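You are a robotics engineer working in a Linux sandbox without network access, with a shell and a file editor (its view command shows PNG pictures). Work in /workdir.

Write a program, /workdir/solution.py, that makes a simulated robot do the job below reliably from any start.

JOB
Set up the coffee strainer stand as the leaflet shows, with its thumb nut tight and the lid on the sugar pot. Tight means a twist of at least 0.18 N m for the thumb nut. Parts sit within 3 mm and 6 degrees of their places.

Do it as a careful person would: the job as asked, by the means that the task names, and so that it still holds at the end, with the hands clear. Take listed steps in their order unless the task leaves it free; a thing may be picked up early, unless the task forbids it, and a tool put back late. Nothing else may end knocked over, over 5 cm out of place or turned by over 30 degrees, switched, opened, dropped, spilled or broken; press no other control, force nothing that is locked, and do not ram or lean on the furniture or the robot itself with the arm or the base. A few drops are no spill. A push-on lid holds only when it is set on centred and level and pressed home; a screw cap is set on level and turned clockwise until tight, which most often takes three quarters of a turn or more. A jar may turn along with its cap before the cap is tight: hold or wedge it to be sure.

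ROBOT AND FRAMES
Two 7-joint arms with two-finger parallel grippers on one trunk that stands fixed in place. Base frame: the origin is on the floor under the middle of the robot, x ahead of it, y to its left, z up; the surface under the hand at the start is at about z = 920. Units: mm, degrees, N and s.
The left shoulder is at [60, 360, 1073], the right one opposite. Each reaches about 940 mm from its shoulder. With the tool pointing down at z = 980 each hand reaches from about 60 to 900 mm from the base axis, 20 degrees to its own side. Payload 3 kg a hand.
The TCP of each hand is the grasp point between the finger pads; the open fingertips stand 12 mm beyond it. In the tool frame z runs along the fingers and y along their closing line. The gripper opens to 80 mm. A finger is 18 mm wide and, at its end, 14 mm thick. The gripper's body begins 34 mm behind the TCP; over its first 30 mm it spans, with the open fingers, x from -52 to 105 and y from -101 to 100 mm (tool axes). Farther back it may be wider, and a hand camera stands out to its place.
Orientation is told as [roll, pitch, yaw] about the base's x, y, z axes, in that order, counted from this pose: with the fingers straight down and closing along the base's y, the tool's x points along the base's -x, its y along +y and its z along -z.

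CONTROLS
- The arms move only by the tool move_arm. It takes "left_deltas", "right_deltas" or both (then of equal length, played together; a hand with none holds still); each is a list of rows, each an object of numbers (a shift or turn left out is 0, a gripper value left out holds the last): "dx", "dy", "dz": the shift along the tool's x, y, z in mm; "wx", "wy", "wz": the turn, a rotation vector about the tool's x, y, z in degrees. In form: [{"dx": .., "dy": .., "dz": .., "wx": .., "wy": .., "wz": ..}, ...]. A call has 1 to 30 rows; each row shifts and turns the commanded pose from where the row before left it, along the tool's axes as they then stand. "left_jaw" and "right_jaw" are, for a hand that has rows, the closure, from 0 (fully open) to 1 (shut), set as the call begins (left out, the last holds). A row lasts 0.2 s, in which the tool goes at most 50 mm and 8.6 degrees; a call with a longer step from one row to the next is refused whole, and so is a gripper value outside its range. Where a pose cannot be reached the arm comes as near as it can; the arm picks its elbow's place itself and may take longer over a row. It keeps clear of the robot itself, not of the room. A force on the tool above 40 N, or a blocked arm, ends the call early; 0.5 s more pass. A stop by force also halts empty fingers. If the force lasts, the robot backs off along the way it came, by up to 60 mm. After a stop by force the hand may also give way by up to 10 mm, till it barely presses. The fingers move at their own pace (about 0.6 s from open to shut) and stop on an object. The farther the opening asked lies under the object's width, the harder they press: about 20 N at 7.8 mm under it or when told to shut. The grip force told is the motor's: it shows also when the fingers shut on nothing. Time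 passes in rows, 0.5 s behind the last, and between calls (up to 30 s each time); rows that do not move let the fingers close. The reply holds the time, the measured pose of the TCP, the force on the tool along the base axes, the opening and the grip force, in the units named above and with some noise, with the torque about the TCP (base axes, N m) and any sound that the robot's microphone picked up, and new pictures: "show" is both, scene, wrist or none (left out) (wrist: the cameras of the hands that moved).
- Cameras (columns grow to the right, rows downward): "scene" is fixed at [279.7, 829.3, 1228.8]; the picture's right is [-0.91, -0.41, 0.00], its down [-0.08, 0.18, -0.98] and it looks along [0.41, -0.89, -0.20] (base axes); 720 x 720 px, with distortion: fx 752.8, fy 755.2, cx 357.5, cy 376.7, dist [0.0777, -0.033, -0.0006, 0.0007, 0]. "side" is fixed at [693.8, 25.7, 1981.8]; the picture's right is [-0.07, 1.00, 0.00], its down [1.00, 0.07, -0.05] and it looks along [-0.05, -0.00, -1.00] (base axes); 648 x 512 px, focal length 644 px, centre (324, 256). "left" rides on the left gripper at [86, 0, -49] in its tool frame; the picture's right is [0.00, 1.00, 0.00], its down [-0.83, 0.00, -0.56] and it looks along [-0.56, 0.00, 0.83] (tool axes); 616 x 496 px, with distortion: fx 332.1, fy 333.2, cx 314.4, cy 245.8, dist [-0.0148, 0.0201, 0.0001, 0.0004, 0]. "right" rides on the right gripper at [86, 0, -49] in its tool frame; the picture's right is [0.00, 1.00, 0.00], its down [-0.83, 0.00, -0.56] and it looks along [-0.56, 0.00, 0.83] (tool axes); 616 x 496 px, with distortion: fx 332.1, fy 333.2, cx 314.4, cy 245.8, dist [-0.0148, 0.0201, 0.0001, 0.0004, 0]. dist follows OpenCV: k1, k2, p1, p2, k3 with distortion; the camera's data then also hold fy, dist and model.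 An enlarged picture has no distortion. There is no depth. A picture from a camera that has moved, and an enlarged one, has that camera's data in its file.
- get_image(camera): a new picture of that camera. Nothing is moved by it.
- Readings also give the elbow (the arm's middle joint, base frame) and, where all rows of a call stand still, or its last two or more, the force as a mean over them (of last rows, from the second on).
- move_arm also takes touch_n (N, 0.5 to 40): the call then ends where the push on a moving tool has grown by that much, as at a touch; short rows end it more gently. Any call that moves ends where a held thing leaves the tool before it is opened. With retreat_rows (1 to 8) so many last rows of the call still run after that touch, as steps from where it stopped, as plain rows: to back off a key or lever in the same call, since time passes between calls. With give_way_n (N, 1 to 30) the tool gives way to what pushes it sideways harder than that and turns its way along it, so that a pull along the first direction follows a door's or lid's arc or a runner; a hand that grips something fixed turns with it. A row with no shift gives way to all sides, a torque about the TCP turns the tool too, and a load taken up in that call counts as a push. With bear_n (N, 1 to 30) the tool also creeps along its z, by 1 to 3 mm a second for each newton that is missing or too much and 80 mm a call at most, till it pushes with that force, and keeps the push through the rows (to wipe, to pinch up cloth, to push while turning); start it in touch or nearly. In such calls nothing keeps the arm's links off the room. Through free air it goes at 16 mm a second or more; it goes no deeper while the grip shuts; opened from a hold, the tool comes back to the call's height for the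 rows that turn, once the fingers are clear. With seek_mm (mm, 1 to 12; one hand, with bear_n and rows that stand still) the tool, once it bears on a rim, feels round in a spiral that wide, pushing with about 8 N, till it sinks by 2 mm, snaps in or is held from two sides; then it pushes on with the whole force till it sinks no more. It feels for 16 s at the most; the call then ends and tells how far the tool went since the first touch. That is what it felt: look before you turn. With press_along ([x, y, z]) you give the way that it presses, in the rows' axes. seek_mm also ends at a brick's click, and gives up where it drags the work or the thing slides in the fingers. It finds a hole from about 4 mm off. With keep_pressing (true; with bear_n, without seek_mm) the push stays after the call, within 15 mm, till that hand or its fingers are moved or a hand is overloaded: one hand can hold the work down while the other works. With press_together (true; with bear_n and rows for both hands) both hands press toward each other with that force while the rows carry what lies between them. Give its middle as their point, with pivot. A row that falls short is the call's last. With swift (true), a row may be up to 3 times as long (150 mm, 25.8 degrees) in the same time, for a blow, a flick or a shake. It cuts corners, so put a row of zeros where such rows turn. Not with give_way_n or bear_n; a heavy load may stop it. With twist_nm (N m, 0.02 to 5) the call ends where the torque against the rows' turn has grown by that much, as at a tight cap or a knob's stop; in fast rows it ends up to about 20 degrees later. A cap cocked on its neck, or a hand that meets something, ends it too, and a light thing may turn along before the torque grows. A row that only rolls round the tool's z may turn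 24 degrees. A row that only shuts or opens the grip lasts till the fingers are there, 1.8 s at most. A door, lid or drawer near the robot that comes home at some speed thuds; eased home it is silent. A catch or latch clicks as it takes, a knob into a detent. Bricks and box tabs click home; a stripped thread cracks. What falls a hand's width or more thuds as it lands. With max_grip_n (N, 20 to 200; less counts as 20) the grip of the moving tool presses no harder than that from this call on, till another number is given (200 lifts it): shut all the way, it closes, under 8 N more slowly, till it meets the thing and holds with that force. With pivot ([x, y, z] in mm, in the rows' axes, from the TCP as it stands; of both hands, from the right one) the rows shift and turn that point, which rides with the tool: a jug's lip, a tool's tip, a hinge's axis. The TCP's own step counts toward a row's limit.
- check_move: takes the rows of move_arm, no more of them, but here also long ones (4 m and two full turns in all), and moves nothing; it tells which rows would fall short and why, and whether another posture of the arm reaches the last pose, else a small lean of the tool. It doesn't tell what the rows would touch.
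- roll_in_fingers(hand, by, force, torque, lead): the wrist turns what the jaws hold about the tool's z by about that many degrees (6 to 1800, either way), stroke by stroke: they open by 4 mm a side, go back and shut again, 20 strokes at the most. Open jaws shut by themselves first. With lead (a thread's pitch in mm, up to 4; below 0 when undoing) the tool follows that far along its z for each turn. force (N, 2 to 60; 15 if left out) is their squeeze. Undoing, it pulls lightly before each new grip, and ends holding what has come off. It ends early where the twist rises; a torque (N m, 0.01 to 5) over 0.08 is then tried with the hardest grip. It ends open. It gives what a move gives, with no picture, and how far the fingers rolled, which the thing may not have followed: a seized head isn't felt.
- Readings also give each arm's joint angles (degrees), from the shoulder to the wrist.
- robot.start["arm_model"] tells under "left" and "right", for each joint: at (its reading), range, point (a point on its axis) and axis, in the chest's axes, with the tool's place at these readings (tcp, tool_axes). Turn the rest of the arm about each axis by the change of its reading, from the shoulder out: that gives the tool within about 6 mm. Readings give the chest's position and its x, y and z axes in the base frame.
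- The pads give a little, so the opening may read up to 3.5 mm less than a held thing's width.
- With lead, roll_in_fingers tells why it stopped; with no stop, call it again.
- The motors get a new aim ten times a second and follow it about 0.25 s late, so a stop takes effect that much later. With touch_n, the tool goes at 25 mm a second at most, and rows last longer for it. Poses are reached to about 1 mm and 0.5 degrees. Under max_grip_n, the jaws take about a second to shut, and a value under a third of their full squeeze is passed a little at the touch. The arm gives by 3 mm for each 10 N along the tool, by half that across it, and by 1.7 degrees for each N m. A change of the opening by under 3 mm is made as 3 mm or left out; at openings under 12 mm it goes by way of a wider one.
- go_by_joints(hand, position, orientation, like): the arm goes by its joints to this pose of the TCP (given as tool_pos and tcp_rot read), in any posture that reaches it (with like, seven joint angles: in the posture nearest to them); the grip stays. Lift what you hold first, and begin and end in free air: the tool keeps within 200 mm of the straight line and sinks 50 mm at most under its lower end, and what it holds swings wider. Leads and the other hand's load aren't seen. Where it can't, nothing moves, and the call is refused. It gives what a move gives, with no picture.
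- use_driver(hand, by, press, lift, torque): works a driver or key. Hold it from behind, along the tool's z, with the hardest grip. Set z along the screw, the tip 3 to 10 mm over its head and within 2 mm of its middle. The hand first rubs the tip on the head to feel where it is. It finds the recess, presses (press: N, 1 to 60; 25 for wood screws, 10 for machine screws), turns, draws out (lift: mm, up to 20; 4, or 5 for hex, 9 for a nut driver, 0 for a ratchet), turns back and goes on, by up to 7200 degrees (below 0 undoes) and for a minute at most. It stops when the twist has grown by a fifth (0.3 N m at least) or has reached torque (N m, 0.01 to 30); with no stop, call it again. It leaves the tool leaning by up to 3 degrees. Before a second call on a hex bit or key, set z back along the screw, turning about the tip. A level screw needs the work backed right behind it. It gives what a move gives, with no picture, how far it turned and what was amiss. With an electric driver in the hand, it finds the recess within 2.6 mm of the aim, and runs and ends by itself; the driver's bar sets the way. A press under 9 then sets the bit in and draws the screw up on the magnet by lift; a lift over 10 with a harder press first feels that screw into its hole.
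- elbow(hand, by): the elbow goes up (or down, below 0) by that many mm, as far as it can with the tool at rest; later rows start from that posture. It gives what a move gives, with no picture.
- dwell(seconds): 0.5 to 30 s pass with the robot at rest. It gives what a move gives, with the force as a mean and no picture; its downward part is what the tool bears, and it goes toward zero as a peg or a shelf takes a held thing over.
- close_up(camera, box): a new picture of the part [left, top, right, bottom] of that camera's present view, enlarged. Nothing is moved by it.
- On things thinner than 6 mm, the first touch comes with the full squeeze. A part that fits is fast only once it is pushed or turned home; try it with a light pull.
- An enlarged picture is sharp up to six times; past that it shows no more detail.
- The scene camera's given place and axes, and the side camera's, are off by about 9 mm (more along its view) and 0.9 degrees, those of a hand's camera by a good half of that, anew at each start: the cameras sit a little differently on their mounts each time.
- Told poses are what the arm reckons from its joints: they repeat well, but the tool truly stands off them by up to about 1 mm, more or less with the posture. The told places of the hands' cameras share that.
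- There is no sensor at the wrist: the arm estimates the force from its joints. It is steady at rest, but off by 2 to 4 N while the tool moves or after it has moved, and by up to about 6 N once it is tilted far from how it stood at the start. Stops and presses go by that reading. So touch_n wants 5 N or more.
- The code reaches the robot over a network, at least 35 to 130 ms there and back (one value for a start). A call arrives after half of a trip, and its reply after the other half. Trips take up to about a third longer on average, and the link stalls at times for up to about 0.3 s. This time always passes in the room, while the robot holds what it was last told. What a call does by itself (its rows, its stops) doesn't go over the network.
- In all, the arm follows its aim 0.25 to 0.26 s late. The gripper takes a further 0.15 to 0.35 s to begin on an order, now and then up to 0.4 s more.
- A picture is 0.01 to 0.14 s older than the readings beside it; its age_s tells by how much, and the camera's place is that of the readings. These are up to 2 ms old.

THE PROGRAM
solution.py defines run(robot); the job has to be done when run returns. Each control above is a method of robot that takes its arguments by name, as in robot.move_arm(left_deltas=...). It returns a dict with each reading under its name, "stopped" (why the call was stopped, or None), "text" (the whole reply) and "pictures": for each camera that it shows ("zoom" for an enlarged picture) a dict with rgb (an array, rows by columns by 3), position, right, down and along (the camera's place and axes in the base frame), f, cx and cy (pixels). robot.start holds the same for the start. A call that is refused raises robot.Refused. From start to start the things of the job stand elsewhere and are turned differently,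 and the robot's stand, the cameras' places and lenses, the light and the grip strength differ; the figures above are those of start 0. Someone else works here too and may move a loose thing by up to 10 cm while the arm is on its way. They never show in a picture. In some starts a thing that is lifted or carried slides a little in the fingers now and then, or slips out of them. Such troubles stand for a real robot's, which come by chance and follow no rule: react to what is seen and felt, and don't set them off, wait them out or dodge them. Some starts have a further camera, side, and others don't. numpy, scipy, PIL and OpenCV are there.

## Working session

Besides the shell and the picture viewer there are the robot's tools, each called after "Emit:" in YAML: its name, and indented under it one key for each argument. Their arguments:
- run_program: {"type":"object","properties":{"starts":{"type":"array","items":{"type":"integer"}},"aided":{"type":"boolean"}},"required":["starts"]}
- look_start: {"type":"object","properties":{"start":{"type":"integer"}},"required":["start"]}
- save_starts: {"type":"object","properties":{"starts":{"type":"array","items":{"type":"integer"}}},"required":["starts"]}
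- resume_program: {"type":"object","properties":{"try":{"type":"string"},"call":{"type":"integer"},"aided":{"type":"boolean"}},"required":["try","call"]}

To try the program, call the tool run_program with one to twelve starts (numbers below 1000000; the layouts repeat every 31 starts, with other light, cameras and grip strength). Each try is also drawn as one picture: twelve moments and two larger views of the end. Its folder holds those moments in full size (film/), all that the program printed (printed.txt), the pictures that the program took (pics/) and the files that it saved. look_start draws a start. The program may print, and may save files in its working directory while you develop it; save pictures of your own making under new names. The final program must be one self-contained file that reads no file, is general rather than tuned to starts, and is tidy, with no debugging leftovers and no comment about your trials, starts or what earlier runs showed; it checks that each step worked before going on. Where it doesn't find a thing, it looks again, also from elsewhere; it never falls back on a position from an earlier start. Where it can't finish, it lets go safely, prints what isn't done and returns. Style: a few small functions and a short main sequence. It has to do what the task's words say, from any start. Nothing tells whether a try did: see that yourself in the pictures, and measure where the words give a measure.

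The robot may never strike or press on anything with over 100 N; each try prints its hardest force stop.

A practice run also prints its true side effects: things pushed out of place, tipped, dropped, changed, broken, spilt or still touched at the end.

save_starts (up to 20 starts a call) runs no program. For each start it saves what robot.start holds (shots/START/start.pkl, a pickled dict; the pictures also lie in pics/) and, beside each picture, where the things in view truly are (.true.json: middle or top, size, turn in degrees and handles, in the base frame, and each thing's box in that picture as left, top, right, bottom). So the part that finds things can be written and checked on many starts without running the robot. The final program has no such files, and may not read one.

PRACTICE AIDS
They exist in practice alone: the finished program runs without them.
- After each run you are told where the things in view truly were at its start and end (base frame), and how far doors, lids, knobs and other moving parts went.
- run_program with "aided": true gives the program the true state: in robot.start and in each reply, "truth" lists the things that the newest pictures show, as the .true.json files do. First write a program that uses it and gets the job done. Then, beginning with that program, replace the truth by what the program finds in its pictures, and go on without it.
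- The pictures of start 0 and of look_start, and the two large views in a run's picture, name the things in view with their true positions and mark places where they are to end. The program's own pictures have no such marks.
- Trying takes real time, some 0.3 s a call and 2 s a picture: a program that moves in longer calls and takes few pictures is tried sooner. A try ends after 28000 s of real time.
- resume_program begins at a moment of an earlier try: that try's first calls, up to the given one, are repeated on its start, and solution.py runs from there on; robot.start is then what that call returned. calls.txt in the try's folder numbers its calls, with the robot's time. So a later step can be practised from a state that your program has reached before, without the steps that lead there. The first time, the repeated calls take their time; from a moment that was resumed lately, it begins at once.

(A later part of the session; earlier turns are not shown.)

Emit:
run_program:
  starts: [79,80,81,82,83,84,85,86,87,88,89,90]
  aided: true

```text
start 79: the program ran to its end; ended at 954 s after 557 calls; force stops 0; side effects: none; picture: runs/040_start79/film.png
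truly, at the start (base frame, mm): soapstone base middle [749.0, 86.0, 934.0], turned -85.0 degrees; square post middle [599.0, 112.0, 931.0], turned 91.0 degrees; enamel mug middle [644.0, 284.0, 949.0], turned -27.0 degrees; sugar pot middle [508.0, -90.0, 943.0], turned 86.0 degrees; sugar pot lid middle [782.0, -290.0, 934.0], turned 41.0 degrees; ring arm middle [799.0, 299.0, 927.0], turned 161.0 degrees; coffee strainer middle [684.0, -125.0, 970.0], turned -40.0 degrees; thumb nut middle [551.0, -4.0, 928.0], turned 71.0 degrees; drip beaker middle [657.0, -103.0, 955.0], turned -80.0 degrees
truly, at the end (base frame, mm): soapstone base middle [749.0, 86.0, 934.0], turned -85.0 degrees; square post middle [793.0, 129.0, 1019.0], turned -87.0 degrees; enamel mug middle [717.0, 135.0, 972.0], turned 115.0 degrees; sugar pot middle [740.0, 25.0, 966.0], turned -90.0 degrees; sugar pot lid middle [739.0, 25.0, 996.0], turned 105.0 degrees; ring arm middle [745.0, 127.0, 1090.0], turned -87.0 degrees; coffee strainer middle [723.0, 91.0, 1076.0], turned -87.0 degrees; thumb nut middle [792.0, 129.0, 1105.0], turned 7.0 degrees

twist 0.34
post [1,1,0] t0 | mug [-1,0,0] t0 y0 | pot [0,1,0] t0 | lid [0,0,0] t0 | ring [-1,0,0] t0 y-2 | nut [1,0,0] t0 | stra [-2,-1,0] t0 y-2 cpu 74 s, 94 pictures

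start 80: the program ran to its end; ended at 1019 s after 563 calls; force stops 0; side effects: none; picture: runs/040_start80/film.png
truly, at the start (base frame, mm): soapstone base middle [726.0, 10.0, 934.0], turned -88.0 degrees; square post middle [586.0, -10.0, 931.0], turned 110.0 degrees; enamel mug middle [552.0, 188.0, 949.0], turned -134.0 degrees; sugar pot middle [441.0, 22.0, 943.0], turned 10.0 degrees; sugar pot lid middle [438.0, -158.0, 934.0], turned 34.0 degrees; ring arm middle [685.0, 256.0, 927.0], turned 173.0 degrees; coffee strainer middle [727.0, -207.0, 970.0], turned -52.0 degrees; thumb nut middle [457.0, 111.0, 928.0], turned -54.0 degrees; drip beaker middle [706.0, -180.0, 955.0], turned -92.0 degrees
truly, at the end (base frame, mm): soapstone base middle [726.0, 10.0, 934.0], turned -88.0 degrees; square post middle [771.0, 52.0, 1019.0], turned 91.0 degrees; enamel mug middle [697.0, 60.0, 972.0], turned 111.0 degrees; sugar pot middle [713.0, -50.0, 966.0], turned -54.0 degrees; sugar pot lid middle [712.0, -50.0, 996.0], turned 178.0 degrees; ring arm middle [724.0, 51.0, 1090.0], turned -89.0 degrees; coffee strainer middle [700.0, 18.0, 1076.0], turned -89.0 degrees; thumb nut middle [770.0, 52.0, 1105.0], turned -165.0 degrees

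twist 0.33
post [0,-1,0] t1 | mug [0,1,0] t0 y-1 | pot [0,0,0] t0 | lid [-1,-1,0] t0 | ring [-1,-1,0] t1 y-1 | nut [0,-2,0] t1 | stra [-3,-2,0] t1 y-1 cpu 76 s, 96 pictures

start 81: the program ran to its end; ended at 1062 s after 619 calls; force stops 0; side effects: none; picture: runs/040_start81/film.png
truly, at the start (base frame, mm): soapstone base middle [748.0, 89.0, 934.0], turned -106.0 degrees; square post middle [618.0, 74.0, 931.0], turned 90.0 degrees; enamel mug middle [489.0, 152.0, 949.0], turned -141.0 degrees; sugar pot middle [473.0, -107.0, 943.0], turned 92.0 degrees; sugar pot lid middle [646.0, -165.0, 934.0], turned -76.0 degrees; ring arm middle [699.0, 311.0, 927.0], turned 68.0 degrees; coffee strainer middle [775.0, -138.0, 970.0], turned -30.0 degrees; thumb nut middle [529.0, 52.0, 928.0], turned 144.0 degrees; drip beaker middle [745.0, -121.0, 955.0], turned -70.0 degrees
truly, at the end (base frame, mm): soapstone base middle [748.0, 89.0, 934.0], turned -107.0 degrees; square post middle [804.0, 114.0, 1019.0], turned 75.0 degrees; enamel mug middle [736.0, 146.0, 972.0], turned 92.0 degrees; sugar pot middle [716.0, 36.0, 966.0], turned -89.0 degrees; sugar pot lid middle [716.0, 36.0, 996.0], turned -32.0 degrees; ring arm middle [759.0, 128.0, 1090.0], turned -107.0 degrees; coffee strainer middle [726.0, 102.0, 1076.0], turned -107.0 degrees; thumb nut middle [804.0, 114.0, 1105.0], turned -115.0 degrees

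twist 0.30 | [526] right arm finds no clear way
post [0,-1,0] t0 | mug [0,0,0] t0 y-1 | pot [0,0,0] t0 | lid [0,0,0] t0 | ring [-1,-1,0] t0 y0 | nut [0,-1,0] t0 | stra [0,-1,0] t0 y0 cpu 81 s, 111 pictures

start 82: the program ran to its end; ended at 1122 s after 539 calls; force stops 0; side effects: none; picture: runs/040_start82/film.png
truly, at the start (base frame, mm): soapstone base middle [724.0, 113.0, 934.0], turned -95.0 degrees; square post middle [605.0, 56.0, 931.0], turned 85.0 degrees; enamel mug middle [515.0, 205.0, 949.0], turned -174.0 degrees; sugar pot middle [721.0, -225.0, 943.0], turned -27.0 degrees; sugar pot lid middle [574.0, -146.0, 934.0], turned 87.0 degrees; ring arm middle [757.0, 322.0, 927.0], turned -5.0 degrees; coffee strainer middle [763.0, -92.0, 970.0], turned -15.0 degrees; thumb nut middle [660.0, 282.0, 928.0], turned 161.0 degrees; drip beaker middle [730.0, -83.0, 955.0], turned -55.0 degrees
truly, at the end (base frame, mm): soapstone base middle [724.0, 113.0, 934.0], turned -95.0 degrees; square post middle [774.0, 149.0, 1019.0], turned -94.0 degrees; enamel mug middle [701.0, 166.0, 972.0], turned 103.0 degrees; sugar pot middle [705.0, 54.0, 966.0], turned 58.0 degrees; sugar pot lid middle [705.0, 54.0, 996.0], turned 98.0 degrees; ring arm middle [726.0, 153.0, 1090.0], turned -95.0 degrees; coffee strainer middle [698.0, 122.0, 1076.0], turned -97.0 degrees; thumb nut middle [773.0, 149.0, 1105.0], turned -103.0 degrees
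mug v22 False; mug v26 e1 t0/0; pot v30 e1 t0/0 | twist 0.42
post [0,0,0] t1 | mug [0,0,0] t0 y-2 | pot [0,1,0] t0 | lid [0,1,0] t0 | ring [0,-1,0] t1 y0 | nut [0,-1,0] t1 | stra [-1,-3,0] t1 y-2 cpu 164 s, 128 pictures

start 83: the program ran to its end; ended at 1039 s after 519 calls; force stops 0; side effects: none; picture: runs/040_start83/film.png
truly, at the start (base frame, mm): soapstone base middle [670.0, 18.0, 934.0], turned -94.0 degrees; square post middle [529.0, -21.0, 931.0], turned 94.0 degrees; enamel mug middle [524.0, 264.0, 949.0], turned 71.0 degrees; sugar pot middle [598.0, -234.0, 943.0], turned 170.0 degrees; sugar pot lid middle [405.0, -85.0, 934.0], turned 109.0 degrees; ring arm middle [663.0, 243.0, 927.0], turned 148.0 degrees; coffee strainer middle [723.0, -192.0, 970.0], turned -22.0 degrees; thumb nut middle [639.0, 406.0, 928.0], turned 33.0 degrees; drip beaker middle [691.0, -179.0, 955.0], turned -62.0 degrees
truly, at the end (base frame, mm): soapstone base middle [670.0, 18.0, 934.0], turned -94.0 degrees; square post middle [719.0, 55.0, 1019.0], turned -92.0 degrees; enamel mug middle [645.0, 71.0, 972.0], turned 107.0 degrees; sugar pot middle [650.0, -41.0, 966.0], turned -164.0 degrees; sugar pot lid middle [651.0, -41.0, 996.0], turned 105.0 degrees; ring arm middle [672.0, 58.0, 1090.0], turned -94.0 degrees; coffee strainer middle [647.0, 26.0, 1076.0], turned -94.0 degrees; thumb nut middle [718.0, 55.0, 1105.0], turned 108.0 degrees

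[158] lid is not where; lid v54 e1 t0/0 | twist 0.45
post [0,-1,0] t0 | mug [0,-1,0] t0 y1 | pot [0,-1,0] t0 | lid [0,0,0] t0 | ring [0,-1,0] t0 y0 | nut [0,-2,0] t0 | stra [-1,0,0] t0 y0 cpu 101 s, 115 pictures

start 84: the program ran to its end; ended at 1164 s after 583 calls; force stops 0; side effects: none; picture: runs/040_start84/film.png
truly, at the start (base frame, mm): soapstone base middle [713.0, 52.0, 934.0], turned -91.0 degrees; square post middle [591.0, 37.0, 931.0], turned 76.0 degrees; enamel mug middle [501.0, 277.0, 949.0], turned -133.0 degrees; sugar pot middle [545.0, -118.0, 943.0], turned 124.0 degrees; sugar pot lid middle [553.0, -243.0, 934.0], turned -56.0 degrees; ring arm middle [746.0, 300.0, 927.0], turned -152.0 degrees; coffee strainer middle [724.0, -243.0, 970.0], turned -26.0 degrees; thumb nut middle [517.0, -6.0, 928.0], turned 152.0 degrees; drip beaker middle [693.0, -227.0, 955.0], turned -66.0 degrees
truly, at the end (base frame, mm): soapstone base middle [713.0, 52.0, 934.0], turned -91.0 degrees; square post middle [761.0, 91.0, 1019.0], turned -91.0 degrees; enamel mug middle [687.0, 105.0, 972.0], turned 109.0 degrees; sugar pot middle [697.0, -8.0, 966.0], turned 107.0 degrees; sugar pot lid middle [697.0, -8.0, 996.0], turned 167.0 degrees; ring arm middle [713.0, 92.0, 1090.0], turned -92.0 degrees; coffee strainer middle [690.0, 59.0, 1076.0], turned -90.0 degrees; thumb nut middle [760.0, 91.0, 1105.0], turned 112.0 degrees

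[73] mug is not where; mug v30 e1 t0/0 | [264] nut slipped ; nut v90 e2 t0/0 | twist 0.24
post [0,0,0] t0 | mug [-2,1,0] t0 y0 | pot [0,0,0] t0 | lid [0,0,0] t0 | ring [0,-1,0] t0 y-1 | nut [0,-1,0] t0 | stra [-1,1,0] t0 y1 cpu 140 s, 129 pictures

start 85: the program ran to its end; ended at 921 s after 504 calls; force stops 0; side effects: none; picture: runs/040_start85/film.png
truly, at the start (base frame, mm): soapstone base middle [720.0, 17.0, 934.0], turned -83.0 degrees; square post middle [587.0, -23.0, 931.0], turned 89.0 degrees; enamel mug middle [618.0, 262.0, 949.0], turned -66.0 degrees; sugar pot middle [588.0, -322.0, 943.0], turned -97.0 degrees; sugar pot lid middle [451.0, -139.0, 934.0], turned -142.0 degrees; ring arm middle [741.0, 249.0, 927.0], turned -8.0 degrees; coffee strainer middle [722.0, -216.0, 970.0], turned -54.0 degrees; thumb nut middle [506.0, -72.0, 928.0], turned -176.0 degrees; drip beaker middle [702.0, -188.0, 955.0], turned -94.0 degrees
truly, at the end (base frame, mm): soapstone base middle [720.0, 17.0, 934.0], turned -83.0 degrees; square post middle [761.0, 62.0, 1019.0], turned -82.0 degrees; enamel mug middle [686.0, 65.0, 972.0], turned 116.0 degrees; sugar pot middle [712.0, -44.0, 966.0], turned -165.0 degrees; sugar pot lid middle [713.0, -44.0, 996.0], turned 29.0 degrees; ring arm middle [714.0, 56.0, 1090.0], turned -83.0 degrees; coffee strainer middle [694.0, 19.0, 1076.0], turned -83.0 degrees; thumb nut middle [760.0, 62.0, 1105.0], turned 107.0 degrees

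twist 0.49
post [0,-1,0] t0 | mug [-1,0,0] t0 y-1 | pot [0,0,0] t0 | lid [0,1,0] t0 | ring [1,-1,0] t0 y0 | nut [0,-2,0] t0 | stra [0,-2,0] t0 y0 cpu 77 s, 99 pictures

start 86: the program ran to its end; ended at 1808 s after 895 calls; force stops 0; side effects: none; picture: runs/040_start86/film.png
truly, at the start (base frame, mm): soapstone base middle [691.0, 5.0, 934.0], turned -91.0 degrees; square post middle [538.0, -26.0, 931.0], turned 85.0 degrees; enamel mug middle [610.0, 183.0, 949.0], turned -167.0 degrees; sugar pot middle [460.0, -8.0, 943.0], turned -124.0 degrees; sugar pot lid middle [544.0, -190.0, 934.0], turned -85.0 degrees; ring arm middle [739.0, 254.0, 927.0], turned 164.0 degrees; coffee strainer middle [698.0, -218.0, 970.0], turned -73.0 degrees; thumb nut middle [525.0, 160.0, 928.0], turned 40.0 degrees; drip beaker middle [688.0, -185.0, 955.0], turned -113.0 degrees
truly, at the end (base frame, mm): soapstone base middle [691.0, 5.0, 934.0], turned -91.0 degrees; square post middle [739.0, 45.0, 1019.0], turned -90.0 degrees; enamel mug middle [664.0, 57.0, 972.0], turned 108.0 degrees; sugar pot middle [675.0, -54.0, 966.0], turned 161.0 degrees; sugar pot lid middle [675.0, -54.0, 996.0], turned -86.0 degrees; ring arm middle [691.0, 45.0, 1090.0], turned -91.0 degrees; coffee strainer middle [668.0, 11.0, 1076.0], turned -90.0 degrees; thumb nut middle [738.0, 45.0, 1105.0], turned -66.0 degrees

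[97] post does not go in | [142] post slipped ; post v44 e1 t90/90 | [190] post slipped ; post v61 e1 t90/90 | [287] mug is not where | [288] mug slipped ; mug v90 e1 t0/0 | [336] mug slipped ; mug v106 e1 t90/90 | [401] mug is not where; mug v128 e1 t0/0 | twist 0.42
post [-1,0,0] t0 | mug [-1,0,0] t0 y-1 | pot [-1,0,0] t0 | lid [-1,0,0] t0 | ring [0,-1,0] t0 y0 | nut [-1,-1,0] t0 | stra [0,1,0] t0 y1 cpu 222 s, 211 pictures

start 87: the program ran to its end; ended at 1075 s after 590 calls; force stops 0; side effects: none; picture: runs/040_start87/film.png
truly, at the start (base frame, mm): soapstone base middle [747.0, 16.0, 934.0], turned -77.0 degrees; square post middle [611.0, 20.0, 931.0], turned 94.0 degrees; enamel mug middle [658.0, 293.0, 949.0], turned 11.0 degrees; sugar pot middle [535.0, -96.0, 943.0], turned 65.0 degrees; sugar pot lid middle [503.0, -186.0, 934.0], turned -155.0 degrees; ring arm middle [773.0, 242.0, 927.0], turned -179.0 degrees; coffee strainer middle [781.0, -197.0, 970.0], turned -28.0 degrees; thumb nut middle [630.0, 180.0, 928.0], turned -70.0 degrees; drip beaker middle [750.0, -181.0, 955.0], turned -68.0 degrees
truly, at the end (base frame, mm): soapstone base middle [747.0, 16.0, 934.0], turned -77.0 degrees; square post middle [784.0, 65.0, 1019.0], turned -76.0 degrees; enamel mug middle [709.0, 60.0, 972.0], turned 122.0 degrees; sugar pot middle [745.0, -45.0, 966.0], turned -103.0 degrees; sugar pot lid middle [745.0, -45.0, 996.0], turned -52.0 degrees; ring arm middle [738.0, 56.0, 1090.0], turned -79.0 degrees; coffee strainer middle [721.0, 18.0, 1076.0], turned -78.0 degrees; thumb nut middle [784.0, 65.0, 1105.0], turned 3.0 degrees

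twist 0.57
post [1,0,0] t0 | mug [-1,1,0] t0 y-1 | pot [-1,-1,0] t0 | lid [-1,-1,0] t0 | ring [-1,0,0] t0 y-2 | nut [1,0,0] t0 | stra [-2,-1,0] t0 y-1 cpu 81 s, 101 pictures

start 88: the program ran to its end; ended at 998 s after 580 calls; force stops 0; side effects: none; picture: runs/040_start88/film.png
truly, at the start (base frame, mm): soapstone base middle [718.0, 13.0, 934.0], turned -89.0 degrees; square post middle [582.0, 31.0, 931.0], turned 88.0 degrees; enamel mug middle [673.0, 376.0, 949.0], turned -51.0 degrees; sugar pot middle [558.0, -279.0, 943.0], turned 41.0 degrees; sugar pot lid middle [441.0, -65.0, 934.0], turned 64.0 degrees; ring arm middle [751.0, 238.0, 927.0], turned -163.0 degrees; coffee strainer middle [717.0, -224.0, 970.0], turned -63.0 degrees; thumb nut middle [438.0, 27.0, 928.0], turned -116.0 degrees; drip beaker middle [702.0, -194.0, 955.0], turned -103.0 degrees
truly, at the end (base frame, mm): soapstone base middle [718.0, 13.0, 934.0], turned -89.0 degrees; square post middle [764.0, 54.0, 1019.0], turned -87.0 degrees; enamel mug middle [692.0, 64.0, 972.0], turned 103.0 degrees; sugar pot middle [704.0, -48.0, 966.0], turned -33.0 degrees; sugar pot lid middle [705.0, -48.0, 996.0], turned 126.0 degrees; ring arm middle [717.0, 53.0, 1090.0], turned -89.0 degrees; coffee strainer middle [695.0, 19.0, 1076.0], turned -88.0 degrees; thumb nut middle [764.0, 54.0, 1105.0], turned 167.0 degrees

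twist 0.23
post [0,0,0] t0 | mug [-1,3,0] t0 y-8 | pot [1,0,0] t0 | lid [1,1,0] t0 | ring [0,0,0] t0 y0 | nut [0,0,0] t0 | stra [-1,1,0] t0 y1 cpu 75 s, 99 pictures

start 89: the program ran to its end; ended at 887 s after 460 calls; force stops 0; side effects: none; picture: runs/040_start89/film.png
truly, at the start (base frame, mm): soapstone base middle [700.0, 21.0, 934.0], turned -87.0 degrees; square post middle [554.0, 70.0, 931.0], turned 88.0 degrees; enamel mug middle [526.0, 341.0, 949.0], turned 170.0 degrees; sugar pot middle [573.0, -293.0, 943.0], turned 71.0 degrees; sugar pot lid middle [492.0, -78.0, 934.0], turned -108.0 degrees; ring arm middle [727.0, 233.0, 927.0], turned 162.0 degrees; coffee strainer middle [718.0, -228.0, 970.0], turned -81.0 degrees; thumb nut middle [721.0, 355.0, 928.0], turned 61.0 degrees; drip beaker middle [713.0, -194.0, 955.0], turned -121.0 degrees
truly, at the end (base frame, mm): soapstone base middle [700.0, 21.0, 934.0], turned -88.0 degrees; square post middle [744.0, 62.0, 1019.0], turned -87.0 degrees; enamel mug middle [670.0, 72.0, 972.0], turned 111.0 degrees; sugar pot middle [687.0, -40.0, 966.0], turned -2.0 degrees; sugar pot lid middle [687.0, -40.0, 996.0], turned -61.0 degrees; ring arm middle [697.0, 60.0, 1089.0], turned -88.0 degrees; coffee strainer middle [677.0, 26.0, 1076.0], turned -84.0 degrees; thumb nut middle [743.0, 62.0, 1105.0], turned -59.0 degrees

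twist 0.26
post [1,-2,0] t1 | mug [-1,0,0] t0 y-1 | pot [1,0,0] t0 | lid [1,0,0] t0 | ring [1,-2,-1] t1 y0 | nut [1,-3,0] t1 | stra [0,1,0] t1 y4 cpu 80 s, 99 pictures

start 90: the program ran to its end; ended at 1129 s after 667 calls; force stops 0; side effects: none; picture: runs/040_start90/film.png
truly, at the start (base frame, mm): soapstone base middle [808.0, 131.0, 934.0], turned -97.0 degrees; square post middle [689.0, 89.0, 931.0], turned 91.0 degrees; enamel mug middle [693.0, 330.0, 949.0], turned 70.0 degrees; sugar pot middle [711.0, -188.0, 943.0], turned 144.0 degrees; sugar pot lid middle [608.0, -129.0, 934.0], turned -98.0 degrees; ring arm middle [856.0, 353.0, 927.0], turned -171.0 degrees; coffee strainer middle [859.0, -120.0, 970.0], turned -68.0 degrees; thumb nut middle [557.0, 284.0, 928.0], turned 164.0 degrees; drip beaker middle [847.0, -88.0, 955.0], turned -108.0 degrees
truly, at the end (base frame, mm): soapstone base middle [808.0, 131.0, 934.0], turned -97.0 degrees; square post middle [860.0, 165.0, 1019.0], turned -6.0 degrees; enamel mug middle [788.0, 185.0, 972.0], turned 102.0 degrees; sugar pot middle [786.0, 73.0, 966.0], turned -179.0 degrees; sugar pot lid middle [785.0, 73.0, 996.0], turned -105.0 degrees; ring arm middle [813.0, 171.0, 1090.0], turned -98.0 degrees; coffee strainer middle [784.0, 139.0, 1076.0], turned -96.0 degrees; thumb nut middle [859.0, 165.0, 1105.0], turned -132.0 degrees

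[163] pot is not where; pot v57 e2 t0/0 | twist 0.53
post [0,0,0] t0 | mug [0,1,0] t0 y-1 | pot [0,0,0] t0 | lid [0,-1,0] t0 | ring [0,0,0] t0 y-1 | nut [0,-1,0] t0 | stra [0,-1,0] t0 y1 cpu 91 s, 129 pictures
```

```bash
cd /workdir; ls; ls dev dev/src; wc -l dev/src/*; cat dev/build.sh dev/log.sh
```

```text
dev
pics
runs
shots
solution.py
start0
dev:
base.py
build.sh
cal0.pkl
cal1.pkl
cal16.pkl
col.py
debug.py
e1.py
e2.py
e3.py
e4.py
e5.py
lib.py
log.sh
m.png
meas1.py
meas2.py
meas3.py
mont.py
p_fall.py
show.py
show_ev.py
src
src_v1
src_v2
sub.py
summ.py
t1.py
t_cal.py
t_cal2.py
t_chain.py
t_eval.py
t_fall.py
t_find.py
t_plan.py
t_refit.py
t_settle.py
t_spots.py
vis0.py
x_cfg.py
x_drop.py
x_ins.py
x_servo.py
x_survey.py
x_tw.py

dev/src:
1_geometry.py
2_things.py
3_vision.py
4_arm.py
5_plan.py
6_arm.py
7_job.py
  199 dev/src/1_geometry.py
   44 dev/src/2_things.py
  310 dev/src/3_vision.py
   65 dev/src/4_arm.py
  190 dev/src/5_plan.py
  131 dev/src/6_arm.py
  426 dev/src/7_job.py
 1365 total
#!/bin/bash
cd /workdir; cat dev/src/[1-9]_*.py "$@" > solution.py; python3 -m py_compile solution.py && rm -rf __pycache__
#!/bin/bash
f=$(ls -d /workdir/runs/$1*|head -1)/log.txt
if [ -n "$3" ]; then sed -n "/$2/,/$3/p" $f; else sed -n "/${2:-.}/,\$p" $f; fi | sed 's/  */ /g; s/\[ /[/g; s/ \]/]/g; s/-0\. /0 /g; s/\. / /g' | cut -c1-220
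```

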